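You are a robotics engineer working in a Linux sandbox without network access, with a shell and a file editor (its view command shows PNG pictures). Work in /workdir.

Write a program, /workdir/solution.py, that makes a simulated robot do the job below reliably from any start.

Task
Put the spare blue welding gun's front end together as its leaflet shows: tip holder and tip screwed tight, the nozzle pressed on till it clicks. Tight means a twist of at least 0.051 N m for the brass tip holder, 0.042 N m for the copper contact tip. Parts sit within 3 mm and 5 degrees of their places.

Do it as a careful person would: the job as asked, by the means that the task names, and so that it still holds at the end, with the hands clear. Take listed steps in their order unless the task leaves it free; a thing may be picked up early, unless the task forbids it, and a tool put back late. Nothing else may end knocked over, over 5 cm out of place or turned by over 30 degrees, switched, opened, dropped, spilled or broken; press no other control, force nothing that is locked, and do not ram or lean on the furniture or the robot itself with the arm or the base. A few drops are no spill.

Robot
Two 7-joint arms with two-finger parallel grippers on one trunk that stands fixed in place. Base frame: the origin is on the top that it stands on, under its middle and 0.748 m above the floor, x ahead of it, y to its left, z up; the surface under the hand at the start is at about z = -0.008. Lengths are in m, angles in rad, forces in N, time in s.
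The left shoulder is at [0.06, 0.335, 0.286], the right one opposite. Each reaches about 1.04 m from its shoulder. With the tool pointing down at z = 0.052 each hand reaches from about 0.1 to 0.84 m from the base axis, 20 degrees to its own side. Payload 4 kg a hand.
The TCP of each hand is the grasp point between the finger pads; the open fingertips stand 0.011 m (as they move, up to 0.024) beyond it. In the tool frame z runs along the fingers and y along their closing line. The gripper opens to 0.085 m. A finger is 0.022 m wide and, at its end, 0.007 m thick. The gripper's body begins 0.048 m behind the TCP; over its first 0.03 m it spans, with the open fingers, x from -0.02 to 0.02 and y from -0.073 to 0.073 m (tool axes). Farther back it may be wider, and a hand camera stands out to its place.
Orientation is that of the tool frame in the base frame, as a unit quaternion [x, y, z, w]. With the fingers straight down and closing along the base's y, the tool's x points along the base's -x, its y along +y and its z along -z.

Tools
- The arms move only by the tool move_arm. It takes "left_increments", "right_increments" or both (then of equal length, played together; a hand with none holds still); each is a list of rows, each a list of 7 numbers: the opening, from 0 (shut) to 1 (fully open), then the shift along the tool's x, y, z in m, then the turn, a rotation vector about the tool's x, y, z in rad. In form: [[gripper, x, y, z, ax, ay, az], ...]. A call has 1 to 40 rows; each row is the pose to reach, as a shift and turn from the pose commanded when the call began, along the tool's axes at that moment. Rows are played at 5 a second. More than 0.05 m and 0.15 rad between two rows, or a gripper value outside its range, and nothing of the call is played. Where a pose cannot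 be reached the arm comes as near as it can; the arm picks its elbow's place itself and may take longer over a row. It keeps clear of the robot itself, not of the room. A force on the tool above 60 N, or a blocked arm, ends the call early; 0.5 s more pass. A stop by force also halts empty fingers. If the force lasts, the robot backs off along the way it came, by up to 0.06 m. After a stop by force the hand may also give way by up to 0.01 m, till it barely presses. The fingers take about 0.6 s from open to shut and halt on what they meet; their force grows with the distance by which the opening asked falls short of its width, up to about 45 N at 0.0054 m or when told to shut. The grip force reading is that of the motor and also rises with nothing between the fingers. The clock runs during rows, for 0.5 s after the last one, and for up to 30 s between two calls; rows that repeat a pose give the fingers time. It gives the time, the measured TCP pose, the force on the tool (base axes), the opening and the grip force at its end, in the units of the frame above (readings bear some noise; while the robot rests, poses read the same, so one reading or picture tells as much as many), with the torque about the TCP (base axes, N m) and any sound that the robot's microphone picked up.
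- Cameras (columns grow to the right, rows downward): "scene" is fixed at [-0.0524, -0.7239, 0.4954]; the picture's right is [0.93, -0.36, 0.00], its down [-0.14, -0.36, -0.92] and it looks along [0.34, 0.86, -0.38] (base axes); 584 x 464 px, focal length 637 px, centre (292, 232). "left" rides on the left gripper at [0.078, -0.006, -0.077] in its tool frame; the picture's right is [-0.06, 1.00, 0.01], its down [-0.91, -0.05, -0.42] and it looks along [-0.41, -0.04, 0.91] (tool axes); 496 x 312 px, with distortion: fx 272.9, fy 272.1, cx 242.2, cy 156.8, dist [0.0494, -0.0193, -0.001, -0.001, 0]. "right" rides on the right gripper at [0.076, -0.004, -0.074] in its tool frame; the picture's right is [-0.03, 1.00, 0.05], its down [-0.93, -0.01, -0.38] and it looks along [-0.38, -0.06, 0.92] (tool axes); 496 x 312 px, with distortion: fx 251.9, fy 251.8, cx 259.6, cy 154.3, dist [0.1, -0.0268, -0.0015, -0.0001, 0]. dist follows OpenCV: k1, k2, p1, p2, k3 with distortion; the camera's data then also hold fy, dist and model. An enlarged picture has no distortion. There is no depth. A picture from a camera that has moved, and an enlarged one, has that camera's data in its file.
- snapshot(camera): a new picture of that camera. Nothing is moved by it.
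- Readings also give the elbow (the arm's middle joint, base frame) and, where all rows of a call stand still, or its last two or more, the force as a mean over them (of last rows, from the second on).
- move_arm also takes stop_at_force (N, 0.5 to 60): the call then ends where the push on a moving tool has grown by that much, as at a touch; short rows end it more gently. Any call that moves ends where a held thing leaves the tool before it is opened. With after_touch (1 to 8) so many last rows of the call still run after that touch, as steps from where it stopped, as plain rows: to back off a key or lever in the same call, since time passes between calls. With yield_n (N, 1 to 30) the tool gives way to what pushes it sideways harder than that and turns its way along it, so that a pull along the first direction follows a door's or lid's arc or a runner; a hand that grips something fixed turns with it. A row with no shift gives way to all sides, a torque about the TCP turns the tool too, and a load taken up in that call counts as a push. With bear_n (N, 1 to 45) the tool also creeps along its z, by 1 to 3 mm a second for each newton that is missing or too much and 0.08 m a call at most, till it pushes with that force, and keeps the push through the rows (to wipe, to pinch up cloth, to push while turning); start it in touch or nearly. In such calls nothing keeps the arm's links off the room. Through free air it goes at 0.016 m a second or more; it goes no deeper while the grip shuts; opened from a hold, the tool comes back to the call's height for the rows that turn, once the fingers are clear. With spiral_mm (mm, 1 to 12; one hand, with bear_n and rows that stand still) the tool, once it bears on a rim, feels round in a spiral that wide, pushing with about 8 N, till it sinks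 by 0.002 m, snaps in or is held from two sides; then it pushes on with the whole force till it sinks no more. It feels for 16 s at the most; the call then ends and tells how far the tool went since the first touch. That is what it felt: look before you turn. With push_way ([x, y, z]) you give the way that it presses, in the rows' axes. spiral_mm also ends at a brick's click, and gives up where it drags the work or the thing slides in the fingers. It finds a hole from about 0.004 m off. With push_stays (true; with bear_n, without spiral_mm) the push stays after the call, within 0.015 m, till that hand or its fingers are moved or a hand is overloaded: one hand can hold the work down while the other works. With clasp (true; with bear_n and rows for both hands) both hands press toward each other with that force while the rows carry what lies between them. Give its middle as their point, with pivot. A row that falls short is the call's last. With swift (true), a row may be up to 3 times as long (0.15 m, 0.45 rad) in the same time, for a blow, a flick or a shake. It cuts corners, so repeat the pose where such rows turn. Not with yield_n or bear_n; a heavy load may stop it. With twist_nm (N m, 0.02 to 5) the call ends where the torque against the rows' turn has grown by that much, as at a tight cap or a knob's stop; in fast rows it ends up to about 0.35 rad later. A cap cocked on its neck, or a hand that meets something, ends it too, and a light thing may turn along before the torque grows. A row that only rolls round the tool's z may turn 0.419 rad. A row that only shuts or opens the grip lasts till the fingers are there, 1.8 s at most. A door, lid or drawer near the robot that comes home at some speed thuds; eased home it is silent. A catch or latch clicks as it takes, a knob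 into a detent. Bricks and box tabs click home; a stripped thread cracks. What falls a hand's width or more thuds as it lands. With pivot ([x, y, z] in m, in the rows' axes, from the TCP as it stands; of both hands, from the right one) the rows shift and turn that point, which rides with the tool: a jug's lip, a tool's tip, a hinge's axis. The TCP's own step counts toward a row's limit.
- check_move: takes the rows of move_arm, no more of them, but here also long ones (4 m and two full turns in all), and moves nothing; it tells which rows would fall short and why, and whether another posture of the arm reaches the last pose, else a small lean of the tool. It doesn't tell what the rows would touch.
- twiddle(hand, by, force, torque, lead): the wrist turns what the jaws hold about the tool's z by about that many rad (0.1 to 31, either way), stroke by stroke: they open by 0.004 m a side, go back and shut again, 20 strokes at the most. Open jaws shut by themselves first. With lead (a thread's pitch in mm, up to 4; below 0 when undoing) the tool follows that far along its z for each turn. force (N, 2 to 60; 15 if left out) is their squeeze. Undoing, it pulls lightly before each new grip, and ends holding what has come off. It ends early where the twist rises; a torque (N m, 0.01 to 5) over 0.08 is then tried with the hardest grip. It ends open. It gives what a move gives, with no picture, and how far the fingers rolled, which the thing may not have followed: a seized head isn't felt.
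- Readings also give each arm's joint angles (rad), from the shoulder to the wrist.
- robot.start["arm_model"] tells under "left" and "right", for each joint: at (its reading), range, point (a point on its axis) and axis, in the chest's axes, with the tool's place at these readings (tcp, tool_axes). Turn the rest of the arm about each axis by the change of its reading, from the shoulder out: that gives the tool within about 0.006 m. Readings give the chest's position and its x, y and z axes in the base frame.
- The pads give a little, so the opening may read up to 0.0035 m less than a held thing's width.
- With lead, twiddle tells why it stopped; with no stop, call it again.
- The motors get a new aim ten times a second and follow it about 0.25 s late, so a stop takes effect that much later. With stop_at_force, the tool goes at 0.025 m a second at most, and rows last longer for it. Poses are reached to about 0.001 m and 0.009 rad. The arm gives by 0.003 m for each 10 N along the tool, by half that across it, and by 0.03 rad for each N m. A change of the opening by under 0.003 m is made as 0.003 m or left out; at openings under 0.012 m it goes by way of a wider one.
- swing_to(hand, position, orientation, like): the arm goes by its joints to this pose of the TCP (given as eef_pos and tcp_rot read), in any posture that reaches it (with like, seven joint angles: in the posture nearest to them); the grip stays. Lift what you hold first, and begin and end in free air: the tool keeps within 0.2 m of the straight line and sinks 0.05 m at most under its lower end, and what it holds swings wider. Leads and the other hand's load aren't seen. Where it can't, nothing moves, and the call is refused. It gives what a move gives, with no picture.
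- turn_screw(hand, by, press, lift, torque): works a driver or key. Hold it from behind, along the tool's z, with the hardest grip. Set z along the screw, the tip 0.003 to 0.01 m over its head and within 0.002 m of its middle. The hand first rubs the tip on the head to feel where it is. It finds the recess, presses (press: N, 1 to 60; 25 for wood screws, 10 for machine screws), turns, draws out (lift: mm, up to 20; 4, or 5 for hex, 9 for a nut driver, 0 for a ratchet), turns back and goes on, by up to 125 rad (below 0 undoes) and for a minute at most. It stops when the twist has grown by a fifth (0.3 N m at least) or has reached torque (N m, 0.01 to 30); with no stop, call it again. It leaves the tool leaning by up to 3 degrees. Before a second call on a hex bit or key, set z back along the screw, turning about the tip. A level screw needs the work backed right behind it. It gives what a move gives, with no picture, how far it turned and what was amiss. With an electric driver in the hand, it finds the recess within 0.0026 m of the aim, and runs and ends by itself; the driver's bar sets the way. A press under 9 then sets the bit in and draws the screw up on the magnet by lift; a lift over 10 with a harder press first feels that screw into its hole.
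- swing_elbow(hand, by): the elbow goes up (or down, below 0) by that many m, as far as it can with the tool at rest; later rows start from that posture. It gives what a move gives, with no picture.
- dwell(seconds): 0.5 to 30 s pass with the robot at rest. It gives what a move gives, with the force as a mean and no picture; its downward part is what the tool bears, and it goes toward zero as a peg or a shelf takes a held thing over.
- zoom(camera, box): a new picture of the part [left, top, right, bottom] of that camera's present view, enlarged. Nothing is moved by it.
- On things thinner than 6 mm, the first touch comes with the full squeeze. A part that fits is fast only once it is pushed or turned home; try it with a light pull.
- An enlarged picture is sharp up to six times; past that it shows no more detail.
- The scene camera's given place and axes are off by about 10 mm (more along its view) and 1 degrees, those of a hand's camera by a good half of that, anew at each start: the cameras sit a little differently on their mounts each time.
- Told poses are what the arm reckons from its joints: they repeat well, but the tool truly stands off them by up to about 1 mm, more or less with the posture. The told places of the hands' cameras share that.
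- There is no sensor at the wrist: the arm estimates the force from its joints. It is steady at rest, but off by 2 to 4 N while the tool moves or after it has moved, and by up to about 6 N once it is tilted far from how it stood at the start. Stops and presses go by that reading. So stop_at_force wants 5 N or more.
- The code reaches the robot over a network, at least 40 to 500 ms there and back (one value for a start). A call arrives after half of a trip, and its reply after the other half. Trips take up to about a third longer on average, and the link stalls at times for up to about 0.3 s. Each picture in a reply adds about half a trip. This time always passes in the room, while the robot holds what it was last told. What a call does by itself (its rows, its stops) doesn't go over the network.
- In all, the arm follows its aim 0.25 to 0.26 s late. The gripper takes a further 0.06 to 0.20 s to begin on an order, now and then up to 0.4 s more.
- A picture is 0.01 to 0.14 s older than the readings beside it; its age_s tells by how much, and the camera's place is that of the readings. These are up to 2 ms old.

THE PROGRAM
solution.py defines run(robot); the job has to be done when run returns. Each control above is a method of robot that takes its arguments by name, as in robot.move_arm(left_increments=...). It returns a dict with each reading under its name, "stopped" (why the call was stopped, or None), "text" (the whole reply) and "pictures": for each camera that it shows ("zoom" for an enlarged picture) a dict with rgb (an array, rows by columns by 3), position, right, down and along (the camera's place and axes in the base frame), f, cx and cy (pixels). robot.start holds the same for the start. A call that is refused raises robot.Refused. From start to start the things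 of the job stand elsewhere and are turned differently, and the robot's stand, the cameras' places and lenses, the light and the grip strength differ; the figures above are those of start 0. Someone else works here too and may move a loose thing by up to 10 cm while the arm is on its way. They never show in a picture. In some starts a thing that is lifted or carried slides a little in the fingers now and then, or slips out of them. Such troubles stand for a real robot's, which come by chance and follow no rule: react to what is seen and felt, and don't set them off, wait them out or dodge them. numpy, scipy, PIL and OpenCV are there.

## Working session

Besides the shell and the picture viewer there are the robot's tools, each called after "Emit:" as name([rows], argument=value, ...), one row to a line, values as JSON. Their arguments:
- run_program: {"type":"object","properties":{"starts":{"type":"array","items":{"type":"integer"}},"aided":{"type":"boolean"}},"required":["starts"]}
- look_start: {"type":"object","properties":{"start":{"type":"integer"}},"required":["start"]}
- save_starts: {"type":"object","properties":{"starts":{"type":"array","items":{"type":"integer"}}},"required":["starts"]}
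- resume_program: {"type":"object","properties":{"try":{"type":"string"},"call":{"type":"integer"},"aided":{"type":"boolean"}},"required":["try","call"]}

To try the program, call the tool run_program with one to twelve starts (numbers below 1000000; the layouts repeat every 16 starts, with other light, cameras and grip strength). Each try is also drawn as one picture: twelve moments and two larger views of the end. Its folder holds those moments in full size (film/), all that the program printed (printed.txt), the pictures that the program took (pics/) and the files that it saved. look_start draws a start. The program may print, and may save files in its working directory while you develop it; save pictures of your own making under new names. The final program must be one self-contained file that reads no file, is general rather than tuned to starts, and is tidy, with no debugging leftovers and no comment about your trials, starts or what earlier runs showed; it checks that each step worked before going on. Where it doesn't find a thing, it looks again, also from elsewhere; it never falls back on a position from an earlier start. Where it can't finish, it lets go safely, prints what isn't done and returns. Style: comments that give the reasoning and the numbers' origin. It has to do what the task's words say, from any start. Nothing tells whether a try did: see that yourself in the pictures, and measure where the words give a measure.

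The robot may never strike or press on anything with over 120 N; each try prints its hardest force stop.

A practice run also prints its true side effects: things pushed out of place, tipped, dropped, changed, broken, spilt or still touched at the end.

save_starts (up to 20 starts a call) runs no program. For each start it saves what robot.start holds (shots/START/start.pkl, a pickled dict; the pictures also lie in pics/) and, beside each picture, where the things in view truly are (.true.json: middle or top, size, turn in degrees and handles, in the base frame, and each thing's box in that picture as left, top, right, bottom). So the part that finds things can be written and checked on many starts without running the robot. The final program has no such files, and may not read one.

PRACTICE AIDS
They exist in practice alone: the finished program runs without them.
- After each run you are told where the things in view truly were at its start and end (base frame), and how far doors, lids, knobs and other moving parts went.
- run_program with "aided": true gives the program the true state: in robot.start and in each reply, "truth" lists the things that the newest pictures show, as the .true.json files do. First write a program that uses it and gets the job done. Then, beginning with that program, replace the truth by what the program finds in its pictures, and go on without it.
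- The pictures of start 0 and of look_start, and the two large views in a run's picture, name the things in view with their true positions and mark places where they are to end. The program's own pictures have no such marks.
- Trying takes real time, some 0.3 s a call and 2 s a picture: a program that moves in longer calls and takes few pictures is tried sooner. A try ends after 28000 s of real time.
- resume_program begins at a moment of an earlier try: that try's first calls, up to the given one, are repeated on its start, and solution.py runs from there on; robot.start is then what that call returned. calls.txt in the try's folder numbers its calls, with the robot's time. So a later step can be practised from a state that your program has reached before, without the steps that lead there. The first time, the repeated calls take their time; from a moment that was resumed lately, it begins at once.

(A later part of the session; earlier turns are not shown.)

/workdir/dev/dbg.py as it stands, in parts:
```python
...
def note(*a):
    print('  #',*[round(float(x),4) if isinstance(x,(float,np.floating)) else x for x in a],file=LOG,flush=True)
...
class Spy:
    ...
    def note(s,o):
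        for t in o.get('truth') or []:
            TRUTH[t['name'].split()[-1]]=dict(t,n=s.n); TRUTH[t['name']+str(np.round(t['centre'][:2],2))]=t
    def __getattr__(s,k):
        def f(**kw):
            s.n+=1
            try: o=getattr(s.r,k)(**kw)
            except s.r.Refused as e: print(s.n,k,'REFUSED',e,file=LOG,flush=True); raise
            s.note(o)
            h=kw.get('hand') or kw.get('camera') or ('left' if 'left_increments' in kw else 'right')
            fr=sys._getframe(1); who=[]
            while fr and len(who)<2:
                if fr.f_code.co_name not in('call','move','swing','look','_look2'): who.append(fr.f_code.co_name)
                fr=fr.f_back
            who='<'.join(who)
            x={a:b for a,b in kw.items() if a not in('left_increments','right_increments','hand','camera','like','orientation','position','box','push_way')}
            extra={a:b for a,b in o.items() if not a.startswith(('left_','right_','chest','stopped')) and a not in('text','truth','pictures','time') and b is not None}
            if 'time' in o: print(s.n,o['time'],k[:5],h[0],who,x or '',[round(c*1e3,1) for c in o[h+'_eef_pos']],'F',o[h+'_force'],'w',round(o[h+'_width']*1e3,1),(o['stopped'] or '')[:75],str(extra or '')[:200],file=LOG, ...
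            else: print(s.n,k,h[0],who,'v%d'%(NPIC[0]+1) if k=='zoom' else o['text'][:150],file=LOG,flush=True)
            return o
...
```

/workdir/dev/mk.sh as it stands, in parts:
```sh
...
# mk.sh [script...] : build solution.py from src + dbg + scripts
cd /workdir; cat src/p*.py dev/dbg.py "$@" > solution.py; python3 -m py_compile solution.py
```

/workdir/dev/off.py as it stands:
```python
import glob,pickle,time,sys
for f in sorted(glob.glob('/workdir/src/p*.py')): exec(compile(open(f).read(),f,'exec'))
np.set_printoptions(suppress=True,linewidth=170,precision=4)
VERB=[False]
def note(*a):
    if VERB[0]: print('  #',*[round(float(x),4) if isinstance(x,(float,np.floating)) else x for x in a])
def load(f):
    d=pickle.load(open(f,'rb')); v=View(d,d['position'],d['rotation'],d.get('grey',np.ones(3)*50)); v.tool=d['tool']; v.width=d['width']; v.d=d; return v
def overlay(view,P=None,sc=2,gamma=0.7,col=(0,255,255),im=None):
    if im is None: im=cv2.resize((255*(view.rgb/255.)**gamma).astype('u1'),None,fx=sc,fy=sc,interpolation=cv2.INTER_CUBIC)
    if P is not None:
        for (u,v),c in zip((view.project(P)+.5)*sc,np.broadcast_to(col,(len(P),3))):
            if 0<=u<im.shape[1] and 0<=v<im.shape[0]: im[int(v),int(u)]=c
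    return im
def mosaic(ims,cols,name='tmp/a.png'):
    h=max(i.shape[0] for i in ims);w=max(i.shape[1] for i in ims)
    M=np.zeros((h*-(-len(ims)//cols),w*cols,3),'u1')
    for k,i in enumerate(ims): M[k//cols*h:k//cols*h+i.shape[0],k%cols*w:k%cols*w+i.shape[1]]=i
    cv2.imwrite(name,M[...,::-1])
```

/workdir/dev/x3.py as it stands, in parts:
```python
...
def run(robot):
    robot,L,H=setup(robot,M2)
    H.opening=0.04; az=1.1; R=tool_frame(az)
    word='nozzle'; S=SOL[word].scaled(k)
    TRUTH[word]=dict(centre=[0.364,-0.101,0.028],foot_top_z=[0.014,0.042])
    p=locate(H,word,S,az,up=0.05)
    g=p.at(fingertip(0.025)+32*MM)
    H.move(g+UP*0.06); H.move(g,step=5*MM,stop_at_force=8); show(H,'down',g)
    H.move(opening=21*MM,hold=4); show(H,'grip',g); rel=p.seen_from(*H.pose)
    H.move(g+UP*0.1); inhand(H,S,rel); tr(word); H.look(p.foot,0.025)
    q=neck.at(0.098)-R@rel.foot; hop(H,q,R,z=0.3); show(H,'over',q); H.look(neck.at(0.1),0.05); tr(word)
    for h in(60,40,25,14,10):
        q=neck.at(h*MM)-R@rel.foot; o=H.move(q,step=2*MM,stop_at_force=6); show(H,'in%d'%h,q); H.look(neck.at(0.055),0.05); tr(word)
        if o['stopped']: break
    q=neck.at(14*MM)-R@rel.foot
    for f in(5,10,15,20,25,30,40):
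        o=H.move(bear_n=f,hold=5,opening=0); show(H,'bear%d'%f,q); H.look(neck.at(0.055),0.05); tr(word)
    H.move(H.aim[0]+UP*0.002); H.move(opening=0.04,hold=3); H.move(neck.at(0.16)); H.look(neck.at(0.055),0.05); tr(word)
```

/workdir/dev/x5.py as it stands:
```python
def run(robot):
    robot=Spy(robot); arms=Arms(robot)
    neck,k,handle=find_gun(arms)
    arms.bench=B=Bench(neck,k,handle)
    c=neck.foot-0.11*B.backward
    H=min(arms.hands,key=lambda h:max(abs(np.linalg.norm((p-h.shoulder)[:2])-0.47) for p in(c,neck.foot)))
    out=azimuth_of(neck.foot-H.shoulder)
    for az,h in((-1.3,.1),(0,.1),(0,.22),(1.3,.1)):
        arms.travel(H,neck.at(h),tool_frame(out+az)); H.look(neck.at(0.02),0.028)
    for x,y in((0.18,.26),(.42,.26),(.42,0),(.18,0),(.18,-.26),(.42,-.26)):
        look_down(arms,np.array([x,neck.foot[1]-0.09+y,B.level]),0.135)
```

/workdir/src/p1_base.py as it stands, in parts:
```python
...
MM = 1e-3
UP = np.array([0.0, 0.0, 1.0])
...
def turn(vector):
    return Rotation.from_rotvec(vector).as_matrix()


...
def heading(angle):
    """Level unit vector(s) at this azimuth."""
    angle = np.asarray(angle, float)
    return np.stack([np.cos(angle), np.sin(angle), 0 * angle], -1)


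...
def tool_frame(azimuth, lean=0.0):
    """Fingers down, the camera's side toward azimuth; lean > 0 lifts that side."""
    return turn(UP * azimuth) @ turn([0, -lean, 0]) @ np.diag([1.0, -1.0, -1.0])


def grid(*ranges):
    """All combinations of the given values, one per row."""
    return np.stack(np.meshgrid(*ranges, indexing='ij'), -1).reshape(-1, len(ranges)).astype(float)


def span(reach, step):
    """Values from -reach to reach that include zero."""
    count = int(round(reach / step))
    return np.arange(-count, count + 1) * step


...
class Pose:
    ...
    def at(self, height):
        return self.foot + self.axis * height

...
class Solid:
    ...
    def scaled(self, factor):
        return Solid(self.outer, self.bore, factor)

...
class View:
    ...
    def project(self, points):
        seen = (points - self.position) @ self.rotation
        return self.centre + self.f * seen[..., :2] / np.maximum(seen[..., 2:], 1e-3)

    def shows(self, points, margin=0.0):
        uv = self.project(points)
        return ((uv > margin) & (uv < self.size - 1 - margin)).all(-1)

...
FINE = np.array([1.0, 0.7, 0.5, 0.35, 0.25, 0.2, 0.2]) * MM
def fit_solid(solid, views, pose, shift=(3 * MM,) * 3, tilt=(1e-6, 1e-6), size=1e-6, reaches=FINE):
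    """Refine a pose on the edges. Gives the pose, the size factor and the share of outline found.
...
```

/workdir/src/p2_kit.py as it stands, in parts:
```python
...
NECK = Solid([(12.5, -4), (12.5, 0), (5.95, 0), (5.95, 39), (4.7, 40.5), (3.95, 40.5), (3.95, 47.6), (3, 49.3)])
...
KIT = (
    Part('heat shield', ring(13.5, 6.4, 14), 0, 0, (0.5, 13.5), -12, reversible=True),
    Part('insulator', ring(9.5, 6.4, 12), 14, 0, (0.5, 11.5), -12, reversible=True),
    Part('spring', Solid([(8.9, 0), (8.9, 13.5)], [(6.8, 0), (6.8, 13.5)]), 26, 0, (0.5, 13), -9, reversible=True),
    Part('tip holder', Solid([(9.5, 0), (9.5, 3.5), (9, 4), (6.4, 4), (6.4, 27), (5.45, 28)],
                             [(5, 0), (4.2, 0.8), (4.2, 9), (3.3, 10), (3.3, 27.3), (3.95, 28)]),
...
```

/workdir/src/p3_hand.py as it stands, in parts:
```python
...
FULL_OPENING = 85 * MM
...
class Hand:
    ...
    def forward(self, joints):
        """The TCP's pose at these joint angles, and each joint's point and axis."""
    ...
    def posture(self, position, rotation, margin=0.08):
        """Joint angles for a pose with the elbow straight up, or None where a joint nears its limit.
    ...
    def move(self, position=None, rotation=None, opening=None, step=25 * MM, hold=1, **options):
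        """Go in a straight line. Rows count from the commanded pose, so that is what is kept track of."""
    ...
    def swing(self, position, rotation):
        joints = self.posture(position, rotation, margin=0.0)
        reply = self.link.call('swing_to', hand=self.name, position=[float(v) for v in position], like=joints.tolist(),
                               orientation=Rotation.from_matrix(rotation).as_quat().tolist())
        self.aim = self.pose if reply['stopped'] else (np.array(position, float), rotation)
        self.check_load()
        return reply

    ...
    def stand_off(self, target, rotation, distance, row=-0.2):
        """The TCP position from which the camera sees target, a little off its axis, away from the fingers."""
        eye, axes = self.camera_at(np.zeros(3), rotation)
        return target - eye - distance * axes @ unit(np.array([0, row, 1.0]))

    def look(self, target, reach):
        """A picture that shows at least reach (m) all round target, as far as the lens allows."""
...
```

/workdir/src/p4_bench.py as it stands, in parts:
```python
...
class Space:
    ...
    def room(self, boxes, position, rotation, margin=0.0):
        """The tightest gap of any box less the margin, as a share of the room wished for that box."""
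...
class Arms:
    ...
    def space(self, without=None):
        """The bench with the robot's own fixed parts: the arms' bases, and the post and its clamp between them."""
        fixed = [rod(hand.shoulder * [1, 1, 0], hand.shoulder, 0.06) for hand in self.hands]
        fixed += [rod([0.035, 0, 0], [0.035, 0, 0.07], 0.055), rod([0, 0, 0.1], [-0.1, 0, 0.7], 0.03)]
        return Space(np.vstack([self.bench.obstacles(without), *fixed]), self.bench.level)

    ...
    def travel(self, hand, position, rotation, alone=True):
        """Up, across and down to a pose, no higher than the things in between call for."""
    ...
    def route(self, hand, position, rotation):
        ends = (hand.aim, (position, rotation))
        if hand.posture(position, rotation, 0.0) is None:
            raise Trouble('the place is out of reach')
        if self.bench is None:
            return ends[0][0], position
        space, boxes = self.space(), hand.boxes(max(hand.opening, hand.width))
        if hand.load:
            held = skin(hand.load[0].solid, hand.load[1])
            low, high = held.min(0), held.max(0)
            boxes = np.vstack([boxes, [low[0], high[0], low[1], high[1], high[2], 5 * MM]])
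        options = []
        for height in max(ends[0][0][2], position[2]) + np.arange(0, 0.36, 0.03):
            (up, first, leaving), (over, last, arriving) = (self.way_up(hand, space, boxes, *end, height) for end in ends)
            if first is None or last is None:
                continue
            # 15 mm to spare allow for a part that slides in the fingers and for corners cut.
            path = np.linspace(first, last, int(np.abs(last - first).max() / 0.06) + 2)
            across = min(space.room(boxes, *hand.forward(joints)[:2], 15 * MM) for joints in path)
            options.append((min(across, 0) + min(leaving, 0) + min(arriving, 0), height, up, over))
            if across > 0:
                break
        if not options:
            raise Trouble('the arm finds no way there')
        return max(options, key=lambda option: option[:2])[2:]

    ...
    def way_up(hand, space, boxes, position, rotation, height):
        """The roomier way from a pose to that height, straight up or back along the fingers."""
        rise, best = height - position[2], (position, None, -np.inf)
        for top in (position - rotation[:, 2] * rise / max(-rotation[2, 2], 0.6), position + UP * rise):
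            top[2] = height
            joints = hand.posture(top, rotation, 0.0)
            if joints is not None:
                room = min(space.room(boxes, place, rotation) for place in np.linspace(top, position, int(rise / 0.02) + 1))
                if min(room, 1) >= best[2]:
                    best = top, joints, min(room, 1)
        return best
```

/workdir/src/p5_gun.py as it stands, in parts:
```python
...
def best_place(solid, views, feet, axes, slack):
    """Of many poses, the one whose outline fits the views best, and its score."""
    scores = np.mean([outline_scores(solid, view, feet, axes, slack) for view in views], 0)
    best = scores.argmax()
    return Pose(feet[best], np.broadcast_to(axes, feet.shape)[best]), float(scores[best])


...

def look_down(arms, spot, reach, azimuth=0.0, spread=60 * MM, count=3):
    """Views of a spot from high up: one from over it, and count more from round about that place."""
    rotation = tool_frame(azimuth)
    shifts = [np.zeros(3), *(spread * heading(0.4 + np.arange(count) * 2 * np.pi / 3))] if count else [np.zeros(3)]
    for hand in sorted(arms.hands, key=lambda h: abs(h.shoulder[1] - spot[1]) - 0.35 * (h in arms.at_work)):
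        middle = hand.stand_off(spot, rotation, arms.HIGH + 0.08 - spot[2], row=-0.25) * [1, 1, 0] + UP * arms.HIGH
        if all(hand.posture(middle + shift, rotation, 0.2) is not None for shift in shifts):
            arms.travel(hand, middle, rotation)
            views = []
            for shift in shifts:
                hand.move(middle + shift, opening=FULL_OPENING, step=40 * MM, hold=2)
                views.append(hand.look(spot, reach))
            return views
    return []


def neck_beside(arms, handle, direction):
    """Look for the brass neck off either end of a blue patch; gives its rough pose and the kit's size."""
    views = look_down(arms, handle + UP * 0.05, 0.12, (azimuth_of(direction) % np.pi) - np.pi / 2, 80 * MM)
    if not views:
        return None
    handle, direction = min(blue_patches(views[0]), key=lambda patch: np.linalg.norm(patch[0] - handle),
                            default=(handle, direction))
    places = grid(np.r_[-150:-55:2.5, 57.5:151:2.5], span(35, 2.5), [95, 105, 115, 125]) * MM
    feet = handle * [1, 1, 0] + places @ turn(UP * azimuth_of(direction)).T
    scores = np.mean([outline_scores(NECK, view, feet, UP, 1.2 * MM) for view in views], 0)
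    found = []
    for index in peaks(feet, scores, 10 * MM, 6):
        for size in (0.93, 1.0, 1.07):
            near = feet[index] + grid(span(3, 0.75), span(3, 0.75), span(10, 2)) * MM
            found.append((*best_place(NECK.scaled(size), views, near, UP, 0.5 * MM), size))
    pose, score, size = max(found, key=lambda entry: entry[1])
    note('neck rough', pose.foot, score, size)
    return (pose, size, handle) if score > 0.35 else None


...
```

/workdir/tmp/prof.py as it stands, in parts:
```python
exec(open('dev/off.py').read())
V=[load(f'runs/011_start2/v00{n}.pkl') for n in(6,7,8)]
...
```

Emit:
run_program(starts=[32,33,34,35,36,37,38,39], aided=true)

```text
start 32: the program ran to its end; ended at 150 s after 95 calls; force stops 0; side effects: none; picture: runs/019_start32/film.png
truly, at the start (base frame, m): black heat shield middle [0.387, -0.038, 0.013], turned 73.0 degrees; red insulator middle [0.224, -0.095, -0.002], turned 117.0 degrees; nozzle spring middle [0.193, -0.014, -0.001], turned 146.0 degrees; white gas diffuser middle [0.432, -0.125, 0.002], turned -10.0 degrees; brass tip holder middle [0.303, -0.12, 0.014], turned 37.0 degrees; copper contact tip middle [0.327, -0.152, 0.014], turned -84.0 degrees; gas nozzle middle [0.372, -0.098, 0.046], turned 149.0 degrees; welding gun leaflet middle [0.586, 0.111, 0.135], turned -83.0 degrees; black leg insert middle [0.511, -0.267, 0.002], turned -54.0 degrees; black leg insert middle [0.472, -0.185, 0.002], turned -117.0 degrees; long steel rib middle [0.376, -0.326, 0.024], turned -84.0 degrees; black leg insert middle [0.46, -0.344, 0.002], turned -83.0 degrees; long steel rib middle [0.341, -0.329, 0.024], turned -84.0 degrees; long steel rib middle [0.305, -0.333, 0.024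], turned -84.0 degrees; hand guard middle [0.313, 0.289, -0.002], turned -85.0 degrees; black leg insert middle [0.489, -0.433, 0.002], turned -115.0 degrees
truly, at the end (base frame, m): black heat shield middle [0.387, -0.038, 0.013], turned 73.0 degrees; red insulator middle [0.224, -0.095, -0.002], turned 117.0 degrees; nozzle spring middle [0.193, -0.014, -0.001], turned 146.0 degrees; white gas diffuser middle [0.432, -0.125, 0.002], turned -10.0 degrees; brass tip holder middle [0.303, -0.12, 0.014], turned 37.0 degrees; copper contact tip middle [0.327, -0.152, 0.014], turned -84.0 degrees; gas nozzle middle [0.372, -0.098, 0.046], turned 149.0 degrees; long steel rib middle [0.376, -0.326, 0.024], turned -84.0 degrees; long steel rib middle [0.341, -0.329, 0.024], turned -84.0 degrees; long steel rib middle [0.305, -0.333, 0.024], turned -84.0 degrees; long steel rib middle [0.269, -0.337, 0.024], turned -84.0 degrees; black leg insert middle [0.46, -0.344, 0.002], turned -83.0 degrees; long rib comb middle [0.323, -0.331, 0.005], turned -84.0 degrees; black leg insert middle [0.489, -0.433, 0.002], turned -115.0 degrees; black leg insert middle [0.511, -0.267, 0.002], turned -54.0 degrees; black leg insert middle [0.472, -0.185, 0.002], turned -117.0 degrees

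start 33: the program ran to its end; ended at 164 s after 99 calls; force stops 0; side effects: none; picture: runs/019_start33/film.png
truly, at the start (base frame, m): black heat shield middle [0.16, 0.026, 0.0], turned 7.0 degrees; red insulator middle [0.383, 0.031, -0.001], turned -95.0 degrees; nozzle spring middle [0.171, 0.065, -0.001], turned -12.0 degrees; white gas diffuser middle [0.232, 0.114, 0.002], turned 159.0 degrees; brass tip holder middle [0.269, 0.009, 0.021], turned -94.0 degrees; copper contact tip middle [0.287, -0.03, 0.015], turned -93.0 degrees; gas nozzle middle [0.341, 0.019, 0.048], turned 82.0 degrees; welding gun leaflet middle [0.557, 0.095, 0.122], turned -88.0 degrees; black leg insert middle [0.397, -0.099, 0.002], turned -104.0 degrees; black leg insert middle [0.419, -0.189, 0.002], turned -118.0 degrees; long steel rib middle [0.312, -0.212, 0.025], turned -93.0 degrees; gun parts board middle [0.29, 0.021, 0.008], turned -93.0 degrees; dumbbell grip middle [0.325, 0.581, 0.046], turned -88.0 degrees; long steel rib middle [0.275, -0.21, 0.025], turned -93.0 degrees; hand guard middle [0.281, 0.354, -0.001], turned -49.0 degrees; black leg insert middle [0.385, -0.254, 0.002], turned -93.0 degrees
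truly, at the end (base frame, m): black heat shield middle [0.16, 0.026, 0.0], turned 7.0 degrees; red insulator middle [0.383, 0.031, -0.001], turned -95.0 degrees; nozzle spring middle [0.171, 0.065, -0.001], turned -12.0 degrees; white gas diffuser middle [0.232, 0.114, 0.002], turned 159.0 degrees; brass tip holder middle [0.269, 0.009, 0.021], turned -94.0 degrees; copper contact tip middle [0.287, -0.03, 0.015], turned -93.0 degrees; gas nozzle middle [0.341, 0.019, 0.048], turned 82.0 degrees; black leg insert middle [0.385, -0.254, 0.002], turned -93.0 degrees; long steel rib middle [0.312, -0.212, 0.025], turned -93.0 degrees; black leg insert middle [0.381, -0.326, 0.002], turned -93.0 degrees; black leg insert middle [0.419, -0.189, 0.002], turned -118.0 degrees; long steel rib middle [0.275, -0.21, 0.025], turned -93.0 degrees; welding table leaflet middle [0.557, -0.505, 0.122], turned -91.0 degrees; dumbbell grip middle [0.325, 0.581, 0.046], turned -88.0 degrees; long steel rib middle [0.239, -0.208, 0.025], turned -93.0 degrees; black leg insert middle [0.397, -0.099, 0.002], turned -104.0 degrees

start 34: the program ran to its end; ended at 142 s after 95 calls; force stops 0; side effects: none; picture: runs/019_start34/film.png
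truly, at the start (base frame, m): black heat shield middle [0.417, -0.163, 0.007], turned 166.0 degrees; red insulator middle [0.337, 0.017, 0.006], turned -5.0 degrees; nozzle spring middle [0.34, -0.189, 0.007], turned 25.0 degrees; white gas diffuser middle [0.209, -0.182, 0.01], turned 33.0 degrees; brass tip holder middle [0.316, -0.123, 0.028], turned -4.0 degrees; copper contact tip middle [0.319, -0.154, 0.022], turned -85.0 degrees; gas nozzle middle [0.364, -0.101, 0.054], turned -5.0 degrees; welding gun leaflet middle [0.558, 0.124, 0.122], turned -84.0 degrees; long steel rib middle [0.38, -0.342, 0.03], turned -90.0 degrees; long steel rib middle [0.346, -0.342, 0.03], turned -90.0 degrees; long steel rib middle [0.312, -0.341, 0.03], turned -90.0 degrees; long steel rib middle [0.279, -0.341, 0.03], turned -90.0 degrees; black leg insert middle [0.467, -0.291, 0.01], turned -72.0 degrees; black leg insert middle [0.463, -0.214, 0.01], turned -97.0 degrees; long rib comb middle [0.329, -0.341, 0.012], turned -90.0 degrees; black leg insert middle [0.446, -0.365, 0.01], turned -85.0 degrees
truly, at the end (base frame, m): black heat shield middle [0.417, -0.163, 0.007], turned 166.0 degrees; red insulator middle [0.337, 0.017, 0.006], turned -5.0 degrees; nozzle spring middle [0.34, -0.189, 0.007], turned 25.0 degrees; white gas diffuser middle [0.209, -0.182, 0.01], turned 33.0 degrees; brass tip holder middle [0.316, -0.123, 0.028], turned -4.0 degrees; copper contact tip middle [0.319, -0.154, 0.022], turned -85.0 degrees; gas nozzle middle [0.364, -0.101, 0.054], turned -5.0 degrees; long steel rib middle [0.38, -0.342, 0.03], turned -90.0 degrees; long steel rib middle [0.346, -0.342, 0.03], turned -90.0 degrees; black leg insert middle [0.446, -0.365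, 0.01], turned -85.0 degrees; long steel rib middle [0.312, -0.341, 0.03], turned -90.0 degrees; black leg insert middle [0.467, -0.291, 0.01], turned -72.0 degrees; black leg insert middle [0.48, -0.445, 0.01], turned -92.0 degrees; long steel rib middle [0.279, -0.341, 0.03], turned -90.0 degrees; long rib comb middle [0.329, -0.341, 0.012], turned -90.0 degrees; black leg insert middle [0.463, -0.214, 0.01], turned -97.0 degrees

start 35: the program ran to its end; ended at 184 s after 97 calls; force stops 0; side effects: none; picture: runs/019_start35/film.png
truly, at the start (base frame, m): black heat shield middle [0.366, -0.359, 0.015], turned -103.0 degrees; red insulator middle [0.385, -0.199, -0.001], turned -134.0 degrees; nozzle spring middle [0.191, -0.359, 0.0], turned -120.0 degrees; white gas diffuser middle [0.336, -0.207, 0.002], turned -85.0 degrees; brass tip holder middle [0.317, -0.315, 0.022], turned 140.0 degrees; copper contact tip middle [0.309, -0.352, 0.016], turned -86.0 degrees; gas nozzle middle [0.358, -0.296, 0.05], turned 101.0 degrees; welding gun leaflet middle [0.579, -0.183, 0.133], turned -94.0 degrees; long steel rib middle [0.354, -0.529, 0.025], turned -86.0 degrees; black leg insert middle [0.442, -0.644, 0.003], turned -65.0 degrees; black leg insert middle [0.433, -0.562, 0.003], turned -86.0 degrees; long steel rib middle [0.318, -0.531, 0.025], turned -86.0 degrees; black leg insert middle [0.428, -0.49, 0.003], turned -86.0 degrees; long steel rib middle [0.282, -0.534, 0.025], turned -86.0 degrees; welding table leaflet middle [0.63, -0.789, 0.133], turned -80.0 degrees; long rib comb middle [0.3, -0.532, 0.005], turned -86.0 degrees
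truly, at the end (base frame, m): black heat shield middle [0.366, -0.359, 0.015], turned -103.0 degrees; red insulator middle [0.385, -0.199, -0.001], turned -134.0 degrees; nozzle spring middle [0.191, -0.359, 0.0], turned -120.0 degrees; white gas diffuser middle [0.336, -0.207, 0.002], turned -85.0 degrees; brass tip holder middle [0.317, -0.315, 0.022], turned 140.0 degrees; copper contact tip middle [0.309, -0.352, 0.016], turned -86.0 degrees; gas nozzle middle [0.358, -0.296, 0.05], turned 101.0 degrees; long steel rib middle [0.354, -0.529, 0.025], turned -86.0 degrees; long steel rib middle [0.318, -0.531, 0.025], turned -86.0 degrees; long steel rib middle [0.282, -0.534, 0.025], turned -86.0 degrees; black leg insert middle [0.433, -0.562, 0.003], turned -86.0 degrees; black leg insert middle [0.428, -0.49, 0.003], turned -86.0 degrees; long steel rib middle [0.247, -0.536, 0.025], turned -86.0 degrees; black leg insert middle [0.442, -0.644, 0.003], turned -65.0 degrees; long rib comb middle [0.3, -0.532, 0.005], turned -86.0 degrees; black leg insert middle [0.423, -0.418, 0.003], turned -86.0 degrees

start 36: the program ran to its end; ended at 161 s after 99 calls; force stops 0; side effects: none; picture: runs/019_start36/film.png
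truly, at the start (base frame, m): black heat shield middle [0.121, -0.01, 0.005], turned -160.0 degrees; red insulator middle [0.141, 0.056, 0.004], turned -94.0 degrees; nozzle spring middle [0.346, 0.014, 0.018], turned -98.0 degrees; white gas diffuser middle [0.1, -0.089, 0.008], turned 90.0 degrees; brass tip holder middle [0.293, -0.031, 0.019], turned 89.0 degrees; copper contact tip middle [0.327, -0.085, 0.02], turned -65.0 degrees; gas nozzle middle [0.36, -0.043, 0.051], turned 122.0 degrees; welding gun leaflet middle [0.543, -0.005, 0.138], turned -93.0 degrees; black leg insert middle [0.338, -0.168, 0.007], turned -103.0 degrees; black leg insert middle [0.375, -0.277, 0.007], turned -71.0 degrees; gun parts board middle [0.306, -0.041, 0.013], turned -65.0 degrees; hand guard middle [0.262, 0.31, 0.003], turned -93.0 degrees; hand guard middle [0.307, 0.377, 0.003], turned -128.0 degrees; black leg insert middle [0.386, -0.346, 0.007], turned -66.0 degrees; dumbbell grip middle [0.314, 0.458, 0.052], turned -99.0 degrees; thick brass washer middle [0.193, 0.274, 0.002], turned -93.0 degrees
truly, at the end (base frame, m): black heat shield middle [0.121, -0.01, 0.005], turned -160.0 degrees; red insulator middle [0.141, 0.056, 0.004], turned -94.0 degrees; nozzle spring middle [0.346, 0.014, 0.018], turned -98.0 degrees; white gas diffuser middle [0.1, -0.089, 0.008], turned 90.0 degrees; brass tip holder middle [0.293, -0.031, 0.019], turned 89.0 degrees; copper contact tip middle [0.327, -0.085, 0.02], turned -65.0 degrees; gas nozzle middle [0.36, -0.043, 0.051], turned 122.0 degrees; black leg insert middle [0.386, -0.346, 0.007], turned -66.0 degrees; black leg insert middle [0.338, -0.427, 0.007], turned -93.0 degrees; black leg insert middle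 [0.375, -0.277, 0.007], turned -71.0 degrees; long steel rib middle [0.247, -0.318, 0.026], turned -89.0 degrees; long steel rib middle [0.215, -0.318, 0.026], turned -89.0 degrees; welding table leaflet middle [0.511, -0.613, 0.138], turned -93.0 degrees; long steel rib middle [0.183, -0.319, 0.026], turned -89.0 degrees; black leg insert middle [0.338, -0.168, 0.007], turned -103.0 degrees; long rib comb middle [0.199, -0.319, 0.009], turned -89.0 degrees

start 37: the program crashed; ended at 51 s after 28 calls; force stops 0; side effects: none; picture: runs/019_start37/film.png
truly, at the start (base frame, m): black heat shield middle [0.256, 0.236, -0.001], turned -76.0 degrees; red insulator middle [0.154, 0.238, -0.002], turned -42.0 degrees; nozzle spring middle [0.107, 0.036, -0.002], turned -113.0 degrees; white gas diffuser middle [0.345, 0.042, 0.002], turned 35.0 degrees; brass tip holder middle [0.235, 0.125, 0.013], turned 33.0 degrees; copper contact tip middle [0.235, 0.051, 0.014], turned -89.0 degrees; gas nozzle middle [0.285, 0.103, 0.047], turned 9.0 degrees; black leg insert middle [0.411, 0.011, 0.001], turned -33.0 degrees; welding gun leaflet middle [0.446, 0.313, 0.124], turned -96.0 degrees; black leg insert middle [0.42, -0.078, 0.001], turned -71.0 degrees; gun parts board middle [0.234, 0.102, 0.007], turned -89.0 degrees; long steel rib middle [0.288, -0.127, 0.022], turned -86.0 degrees; long steel rib middle [0.254, -0.129, 0.022], turned -86.0 degrees; black leg insert middle [0.427, -0.149, 0.001], turned -67.0 degrees; long steel rib middle [0.219, -0.132, 0.022], turned -86.0 degrees; long rib comb middle [0.236, -0.131, 0.004], turned -86.0 degrees
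truly, at the end (base frame, m): black heat shield middle [0.256, 0.236, -0.001], turned -76.0 degrees; red insulator middle [0.154, 0.238, -0.002], turned -42.0 degrees; nozzle spring middle [0.107, 0.036, -0.002], turned -113.0 degrees; white gas diffuser middle [0.345, 0.042, 0.002], turned 35.0 degrees; brass tip holder middle [0.235, 0.125, 0.013], turned 33.0 degrees; copper contact tip middle [0.235, 0.051, 0.014], turned -89.0 degrees; gas nozzle middle [0.285, 0.103, 0.047], turned 9.0 degrees; dumbbell grip middle [0.209, 0.682, 0.044], turned -65.0 degrees; dumbbell leaflet middle [0.463, 0.794, 0.124], turned -73.0 degrees; hand guard middle [0.223, 0.566, -0.003], turned -66.0 degrees
Traceback (most recent call last):
  File "solution.py", line 956, in run
    arms.travel(H,neck.at(h),tool_frame(out+az)); H.look(neck.at(0.02),0.028)
    ~~~~~~~~~~~^^^^^^^^^^^^^^^^^^^^^^^^^^^^^^^^^
  File "solution.py", line 770, in travel
    up, over = self.route(hand, position, rotation)
               ~~~~~~~~~~^^^^^^^^^^^^^^^^^^^^^^^^^^
  File "solution.py", line 804, in route
    raise Trouble('the arm finds no way there')
<run_path>.Trouble: the arm finds no way there

start 38: the program crashed; ended at 61 s after 28 calls; force stops 0; side effects: none; picture: runs/019_start38/film.png
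truly, at the start (base frame, m): black heat shield middle [0.199, 0.246, -0.001], turned 109.0 degrees; nozzle spring middle [0.395, 0.208, -0.001], turned 169.0 degrees; white gas diffuser middle [0.152, 0.26, 0.002], turned -91.0 degrees; brass tip holder middle [0.278, 0.133, 0.02], turned -15.0 degrees; copper contact tip middle [0.272, 0.105, 0.014], turned -84.0 degrees; gas nozzle middle [0.315, 0.159, 0.046], turned -127.0 degrees; long steel rib middle [0.335, -0.066, 0.024], turned -84.0 degrees; black leg insert middle [0.446, 0.051, 0.002], turned -60.0 degrees; long steel rib middle [0.3, -0.07, 0.024], turned -84.0 degrees; welding gun leaflet middle [0.566, 0.369, 0.116], turned -85.0 degrees; long steel rib middle [0.264, -0.074, 0.024], turned -84.0 degrees; black leg insert middle [0.475, -0.033, 0.002], turned -92.0 degrees; black leg insert middle [0.415, -0.096, 0.002], turned -84.0 degrees; long rib comb middle [0.282, -0.072, 0.005], turned -84.0 degrees; gun parts board middle [0.267, 0.154, 0.007], turned -84.0 degrees; black leg insert middle [0.438, -0.166, 0.002], turned -86.0 degrees
truly, at the end (base frame, m): black heat shield middle [0.199, 0.246, -0.001], turned 109.0 degrees; red insulator middle [0.148, 0.119, -0.002], turned -163.0 degrees; nozzle spring middle [0.395, 0.208, -0.001], turned 169.0 degrees; white gas diffuser middle [0.152, 0.26, 0.002], turned -91.0 degrees; brass tip holder middle [0.278, 0.133, 0.02], turned -15.0 degrees; copper contact tip middle [0.272, 0.105, 0.014], turned -84.0 degrees; gas nozzle middle [0.315, 0.159, 0.046], turned -127.0 degrees; hand guard middle [0.272, 0.654, -0.002], turned -95.0 degrees; timing sprocket middle [0.126, 0.551, 0.004], turned -138.0 degrees; timing sprocket middle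 [0.072, 0.717, 0.004], turned -29.0 degrees
Traceback (most recent call last):
  File "solution.py", line 956, in run
    arms.travel(H,neck.at(h),tool_frame(out+az)); H.look(neck.at(0.02),0.028)
    ~~~~~~~~~~~^^^^^^^^^^^^^^^^^^^^^^^^^^^^^^^^^
  File "solution.py", line 770, in travel
    up, over = self.route(hand, position, rotation)
               ~~~~~~~~~~^^^^^^^^^^^^^^^^^^^^^^^^^^
  File "solution.py", line 804, in route
    raise Trouble('the arm finds no way there')
<run_path>.Trouble: the arm finds no way there

start 39: the program ran to its end; ended at 149 s after 95 calls; force stops 0; side effects: none; picture: runs/019_start39/film.png
truly, at the start (base frame, m): black heat shield middle [0.233, -0.057, 0.017], turned 34.0 degrees; red insulator middle [0.219, 0.016, 0.001], turned 158.0 degrees; nozzle spring middle [0.339, -0.035, 0.016], turned 120.0 degrees; white gas diffuser middle [0.258, 0.017, 0.008], turned -33.0 degrees; brass tip holder middle [0.267, -0.088, 0.024], turned 111.0 degrees; copper contact tip middle [0.264, -0.14, 0.018], turned -94.0 degrees; gas nozzle middle [0.32, -0.091, 0.052], turned 118.0 degrees; black leg insert middle [0.387, -0.217, 0.005], turned -120.0 degrees; welding gun leaflet middle [0.546, 0.053, 0.135], turned -86.0 degrees; black leg insert middle [0.364, -0.293, 0.005], turned -94.0 degrees; long steel rib middle [0.286, -0.321, 0.027], turned -94.0 degrees; long steel rib middle [0.25, -0.319, 0.027], turned -94.0 degrees; gun parts board middle [0.267, -0.088, 0.01], turned -94.0 degrees; black leg insert middle [0.359, -0.364, 0.005], turned -94.0 degrees; long steel rib middle [0.213, -0.317, 0.027], turned -94.0 degrees; long rib comb middle [0.232, -0.318, 0.007], turned -94.0 degrees
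truly, at the end (base frame, m): black heat shield middle [0.233, -0.057, 0.017], turned 34.0 degrees; red insulator middle [0.219, 0.016, 0.001], turned 158.0 degrees; nozzle spring middle [0.339, -0.035, 0.016], turned 120.0 degrees; white gas diffuser middle [0.258, 0.017, 0.008], turned -33.0 degrees; brass tip holder middle [0.267, -0.088, 0.024], turned 111.0 degrees; copper contact tip middle [0.264, -0.14, 0.018], turned -94.0 degrees; gas nozzle middle [0.32, -0.091, 0.052], turned 118.0 degrees; black leg insert middle [0.359, -0.364, 0.005], turned -94.0 degrees; long steel rib middle [0.286, -0.321, 0.027], turned -94.0 degrees; black leg insert middle [0.364, -0.293, 0.005], turned -94.0 degrees; black leg insert middle [0.371, -0.463, 0.005], turned -107.0 degrees; long steel rib middle [0.25, -0.319, 0.027], turned -94.0 degrees; black leg insert middle [0.387, -0.217, 0.005], turned -120.0 degrees; welding table leaflet middle [0.522, -0.62, 0.135], turned -93.0 degrees; long steel rib middle [0.213, -0.317, 0.027], turned -94.0 degrees; long rib comb middle [0.232, -0.318, 0.007], turned -94.0 degrees
```

```bash
cd /workdir
grep -h "#" runs/019_*/log.txt; tail -12 runs/019_start37/log.txt | cut -c1-200;  tail -4 runs/019_start38/log.txt | cut -c1-200; grep -h -i "refus\|reach" runs/019_*/log.txt | head
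```

```text
  # neck rough [0.2798 0.034  0.105 ] 0.4515 1.0
  # neck rough [0.2733 0.1554 0.113 ] 0.4736 1.0
  # neck rough [0.2798 0.0288 0.113 ] 0.459 1.0
  # neck rough [ 0.2728 -0.1721  0.115 ] 0.4473 1.07
  # neck rough [0.2336 0.0579 0.111 ] 0.481 1.0
  # neck rough [0.2051 0.2326 0.107 ] 0.4164 1.0
  # neck rough [0.2389 0.296  0.103 ] 0.4792 1.0
  # neck rough [0.2531 0.0444 0.119 ] 0.4323 1.0
18 38.5 swing l travel<look_down  [170.9, 316.2, 359.6] F [1.3, 0.0, 1.1] w 84.8  
19 39.6 move_ l look_down<neck_beside  [171.1, 316.2, 359.7] F [1.3, -0.1, 1.0] w 84.8  {"left joints allow a turn about the tool's z of": [4.189, -5.061]}
20 zoom l look_down<neck_beside v9
21 41.3 move_ l look_down<neck_beside  [244.7, 347.9, 359.3] F [-0.9, -0.2, 1.8] w 84.8  {"left joints allow a turn about the tool's z of": [4.363, -4.887]}
22 zoom l look_down<neck_beside v10
23 43.1 move_ l look_down<neck_beside  [107.1, 364.4, 360.1] F [1.4, -0.2, 1.5] w 84.8  {"left joints allow a turn about the tool's z of": [0.524, -2.269]}
24 zoom l look_down<neck_beside v11
25 45.0 move_ l look_down<neck_beside  [160.9, 236.8, 359.6] F [-0.2, 0.4, 1.3] w 84.8  {"left joints allow a turn about the tool's z of": [5.061, -2.269]}
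26 zoom l look_down<neck_beside v12
  # neck rough [0.2051 0.2326 0.107 ] 0.4164 1.0
27 47.8 move_ l travel<withdraw  [160.8, 237.2, 420.3] F [1.6, 0.5, 0.8] w 84.8  {"left joints allow a turn about the tool's z of": [5.061, -3.84]}
28 51.4 swing l travel<withdraw  [234.0, 674.2, 419.8] F [-0.6, -0.6, 0.4] w 84.8  
26 zoom l look_down<neck_beside v12
  # neck rough [0.2389 0.296  0.103 ] 0.4792 1.0
27 57.8 move_ l travel<withdraw  [192.8, 271.6, 419.8] F [-0.9, 0.3, -0.8] w 85.2  {"left joints allow a turn about the tool's z of": [4.712, -4.189]}
28 61.1 swing l travel<withdraw  [234.3, 674.1, 419.7] F [-1.2, -1.6, 1.0] w 85.2  
```

```bash
cd /workdir && python3 - <<'E'
s=open('src/p4_bench.py').read()
s=s.replace("for height in max(ends[0][0][2], position[2]) + np.arange(0, 0.36, 0.03):","for height in np.arange(min(ends[0][0][2], position[2]), 0.45, 0.03):")
s=s.replace("""            # 15 mm to spare allow for a part that slides in the fingers and for corners cut.
            path = np.linspace(first, last, int(np.abs(last - first).max() / 0.06) + 2)
            across = min(space.room(boxes, *hand.forward(joints)[:2], 15 * MM) for joints in path)
""","""            across = 1.0
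            for joints in np.linspace(first, last, int(np.abs(last - first).max() / 0.06) + 2):
                place, axes = hand.forward(joints)[:2]
                # Room to spare for a part that slides in the fingers, and more in mid swing.
                spare = 10 * MM + 0.12 * min(np.linalg.norm(place - up), np.linalg.norm(place - over), 0.2)
                across = min(across, space.room(boxes, place, axes, spare))
""")
s=s.replace("""        rise, best = height - position[2], (position, None, -np.inf)""","""        rise, best = max(height - position[2], 0), (position, None, -np.inf)""")
s=s.replace("            top[2] = height\n","            top[2] = position[2] + rise\n")
open('src/p4_bench.py','w').write(s)
s=open('src/p5_gun.py').read()
a=s.index("def look_down"); b=s.index("def neck_beside")
s=s[:a]+'''def look_down(arms, spot, reach, azimuth=0.0, spread=60 * MM):
    """Four views of a spot from high up: one from over it, and three from round about that place."""
    shifts = np.vstack([np.zeros(3), spread * heading(0.4 + np.arange(3) * 2 * np.pi / 3)])
    hands = sorted(arms.hands, key=lambda hand: abs(hand.shoulder[1] - spot[1]) - 0.4 * (hand in arms.at_work))
    for pitch, hand in product((0, 0.25, -0.25, 0.45), hands):
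        rotation = turn([0, pitch, 0]) @ tool_frame(azimuth)
        middle = hand.stand_off(spot, rotation, arms.HIGH + 0.08 - spot[2], row=-0.25) * [1, 1, 0] + UP * arms.HIGH
        # With the wrist right over the shoulder, a small step would whip the whole arm round.
        aside = np.linalg.norm((middle - 0.31 * rotation[:, 2] - hand.shoulder)[:2]) > spread + 0.12
        if aside and all(hand.posture(middle + shift, rotation, 0.2) is not None for shift in shifts):
            arms.travel(hand, middle, rotation)
            views = []
            for shift in shifts:
                hand.move(middle + shift, opening=FULL_OPENING, step=40 * MM, hold=2)
                views.append(hand.look(spot, reach))
            return views
    return []


'''+s[b:]
open('src/p5_gun.py','w').write(s)
s=open('dev/dbg.py').read()
s=s.replace("and b is not None}","and b is not None and 'joints allow' not in a}")
open('dev/dbg.py','w').write(s)
E
cat >> dev/off.py <<'E'
def views_of(run):
    return [load(f) for f in sorted(glob.glob(f'/workdir/runs/{run}/v*.pkl'))]
KS={0:.988,1:1.022,2:.99,3:1.06,4:.986,5:1.012,6:.982,7:1.048,8:.971,9:.972,10:.928,11:1.037,12:1.075,13:1.075,14:.98,15:1.045}
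LV={0:-8,1:-7.4,2:0,3:-7.4,4:-2.2,5:-8.6,6:-8,7:-5.4,8:-3,9:-4.4,10:-5,11:-9.3,12:0,13:-3,14:-5.3,15:-1}
E
cat > tmp/t2.py <<'E'
exec(open('dev/off.py').read())
for s in (32,33,34,35,36,39):
    V=[v for v in views_of(f'019_start{s}') if v.d['who']=='run']
    f0=V[0].d['target']-UP*.02; t=time.time()
    c=[(*best_place(NECK.scaled(k),V,f0+grid(span(3,1),span(3,1),span(12,1))*MM,UP,.5*MM),k) for k in np.arange(.9,1.11,.025)]
    p,sc,k0=max(c,key=lambda e:e[1])
    p,k,sup=fit_solid(NECK.scaled(k0),V,p,size=.03); k*=k0
    print(s,(p.foot/MM).round(1),round(k,4),round(sc,2),round(sup,2),'true k',KS[s%16],'z',round(LV[s%16]+115*KS[s%16],1),round(time.time()-t,1))
    for v in V:
        q,_,sup=fit_solid(NECK.scaled(KS[s%16]),[v],best_place(NECK.scaled(KS[s%16]),[v],p.foot+grid(span(2,.5),span(2,.5),span(4,1))*MM,UP,.3*MM)[0]); print('   ',((q.foot-p.foot)/MM).round(1),round(sup,2),end='')
    print()
E
python3 tmp/t2.py
```

```text
32 [278.5  33.7 104.3] 0.9932 0.63 0.54 true k 0.988 z 105.6 0.7
    [-0.2  0.   1. ] 0.81    [ 0.2 -0.3  0.8] 0.81    [ 0.5 -1.2  1.7] 0.74    [0.4 0.1 0.9] 0.86
33 [272.  156.3 107.5] 1.0337 0.59 0.42 true k 1.022 z 110.1 0.7
    [ 0.  -0.6  2.2] 0.85    [-0.1  0.2  2.3] 0.85    [0.5 1.2 2.5] 0.82    [-0.8  0.5  2.2] 0.84
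34 [278.9  28.7 113.1] 0.9912 0.74 0.61 true k 0.99 z 113.8 0.7
    [-0.2  0.   0.4] 0.81    [ 0.   0.  -0.1] 0.77    [ 0.6 -0.8  1. ] 0.71    [ 0.1 -0.   0.3] 0.83
35 [ 271.4 -170.9  113.9] 1.0538 0.69 0.45 true k 1.06 z 114.5 0.7
    [ 0.3  0.5 -0.7] 0.78    [-0.   0.1 -0.5] 0.71    [ 0.  -0.8  0.1] 0.66    [-0.5 -0.1 -0.9] 0.65
36 [232.6  57.6 109.5] 0.9951 0.67 0.5 true k 0.986 z 111.2 0.7
    [ 0.2 -0.1  1.7] 0.81    [0.2 0.7 1.7] 0.83    [0.6 1.2 2.2] 0.76    [-0.8  0.7  1.5] 0.73
39 [251.1  44.6 114.1] 1.0552 0.58 0.39 true k 1.048 z 115.1 0.7
    [0.1 0.4 1.4] 0.79    [ 0.4 -0.2  1.6] 0.77    [ 0.5 -1.1  2.2] 0.71    [0.7 0.2 1.5] 0.8
```

```bash
cd /workdir && cat > tmp/ba.py <<'E'
exec(open('dev/off.py').read())
from scipy.optimize import least_squares
obs=[];SS=(32,33,34,35,36,39);N0=[];pobs=[]
for i,s in enumerate(SS):
    A=views_of(f'019_start{s}'); V=[v for v in A if v.d['who']=='run']; k=KS[s%16]; S=NECK.scaled(k)
    p=best_place(S,V,V[0].d['target']-UP*.02+grid(span(3,1),span(3,1),span(12,1))*MM,UP,.5*MM)[0]; N0.append(p.foot)
    for v in V:
        q,_,sup=fit_solid(S,[v],best_place(S,[v],p.foot+grid(span(2,.5),span(2,.5),span(4,1))*MM,UP,.3*MM)[0],shift=(.02,)*3)
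        obs.append((i,v,(q.at(.025*k)-v.position)@v.rotation/k))
    T=A[-1].d['truth']
    for w,part in(('shield',KIT[0]),('insulator',KIT[1]),('diffuser',KIT[4])):
        t=T[w]
        if t['tilt']>1: continue
        S=part.solid.scaled(k); z=LV[s%16]*MM; z+=14*k*MM*(t['foot_top_z'][0]>z+.008); foot=np.array([*t['centre'][:2],z])
        for v in A[-24:]:
            if v.shows(foot,25):
                q,sc=best_place(S,[v],foot+grid(span(6,.5),span(6,.5),[0])*MM,UP,.5*MM)
                q,_,sup=fit_solid(S,[v],q,shift=(.002,.002,1e-6),reaches=FINE[-3:])
                if sc>.5: pobs.append((v,v.project(q.at(S.height/2)),foot+UP*S.height/2))
def cam(v,x):
    e,a=v.d['mount']; Rt=v.rotation@a.T; pt=v.position-Rt@e; C=turn(x[3:6]*1e-3)
    return pt+Rt@(C@e+x[:3]*MM),Rt@C@a
def res(x,parts=1):
    out=[x[:3]/2,x[3:6]/20]
    for i,v,c in obs:
        k=KS[SS[i]%16]*(1+x[8+4*i+3]*1e-3); p,R=cam(v,x); m=(N0[i]+x[8+4*i:11+4*i]*MM+UP*.025*k-p)@R
        out.append(np.r_[(m[:2]/m[2]-c[:2]/c[2])*m[2]/(.25*MM),(m[2]/(c[2]*k)-1-x[6]*1e-3)/.002])
    for i,s in enumerate(SS):
        out.append([x[8+4*i+3]/3,(N0[i][2]/MM+x[10+4*i]-LV[s%16]-(115+x[7])*KS[s%16])/.7])
    out.append([x[7]/.5])
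    for v,uv,P in pobs:
        p,R=cam(v,x); m=(P-p)@R; out.append(parts*(m[:2]/m[2]-(uv-v.centre)/v.f)*m[2]/(3*MM))
    return np.concatenate(out)
for parts in(0,1):
    r=least_squares(res,np.zeros(8+4*len(SS)),args=(parts,)); sd=np.sqrt(np.diag(np.linalg.inv(r.jac.T@r.jac)))
    print(r.x[:8].round(2),sd[:8].round(2),'neck rms',r.fun[6:6+3*len(obs)].reshape(-1,3).std(0),'parts mm',len(pobs),(3*res(r.x)[-2*len(pobs):].reshape(-1,2)).mean(0),(3*res(r.x)[-2*len(pobs):].reshape(-1,2)).std(0),r.x[11::4].round(1))
print((3*res(r.x*0)[-2*len(pobs):].reshape(-1,2)).mean(0))
E
python3 tmp/ba.py
```

```text
[ 0.77 -0.07 -1.08  1.92 -8.27 -3.4   5.33 -0.05] [ 0.22  0.12  0.63  1.03  1.11 19.75  2.27  0.48] neck rms [0.4584 0.5757 0.6142] parts mm 78 [-0.2578 -0.7345] [0.8492 0.7032] [ 0.8  1.6 -0.9 -4.2  2.5  0.2]
[ 0.67 -0.05 -0.74  2.13 -7.26 -0.8   5.11 -0.27] [0.21 0.1  0.54 0.78 0.9  2.55 2.24 0.45] neck rms [0.4743 0.5904 0.6253] parts mm 78 [-0.1135 -0.3806] [0.8926 0.5647] [ 0.8  1.6 -1.  -4.2  2.4  0.2]
[-0.9441  1.7719]
```

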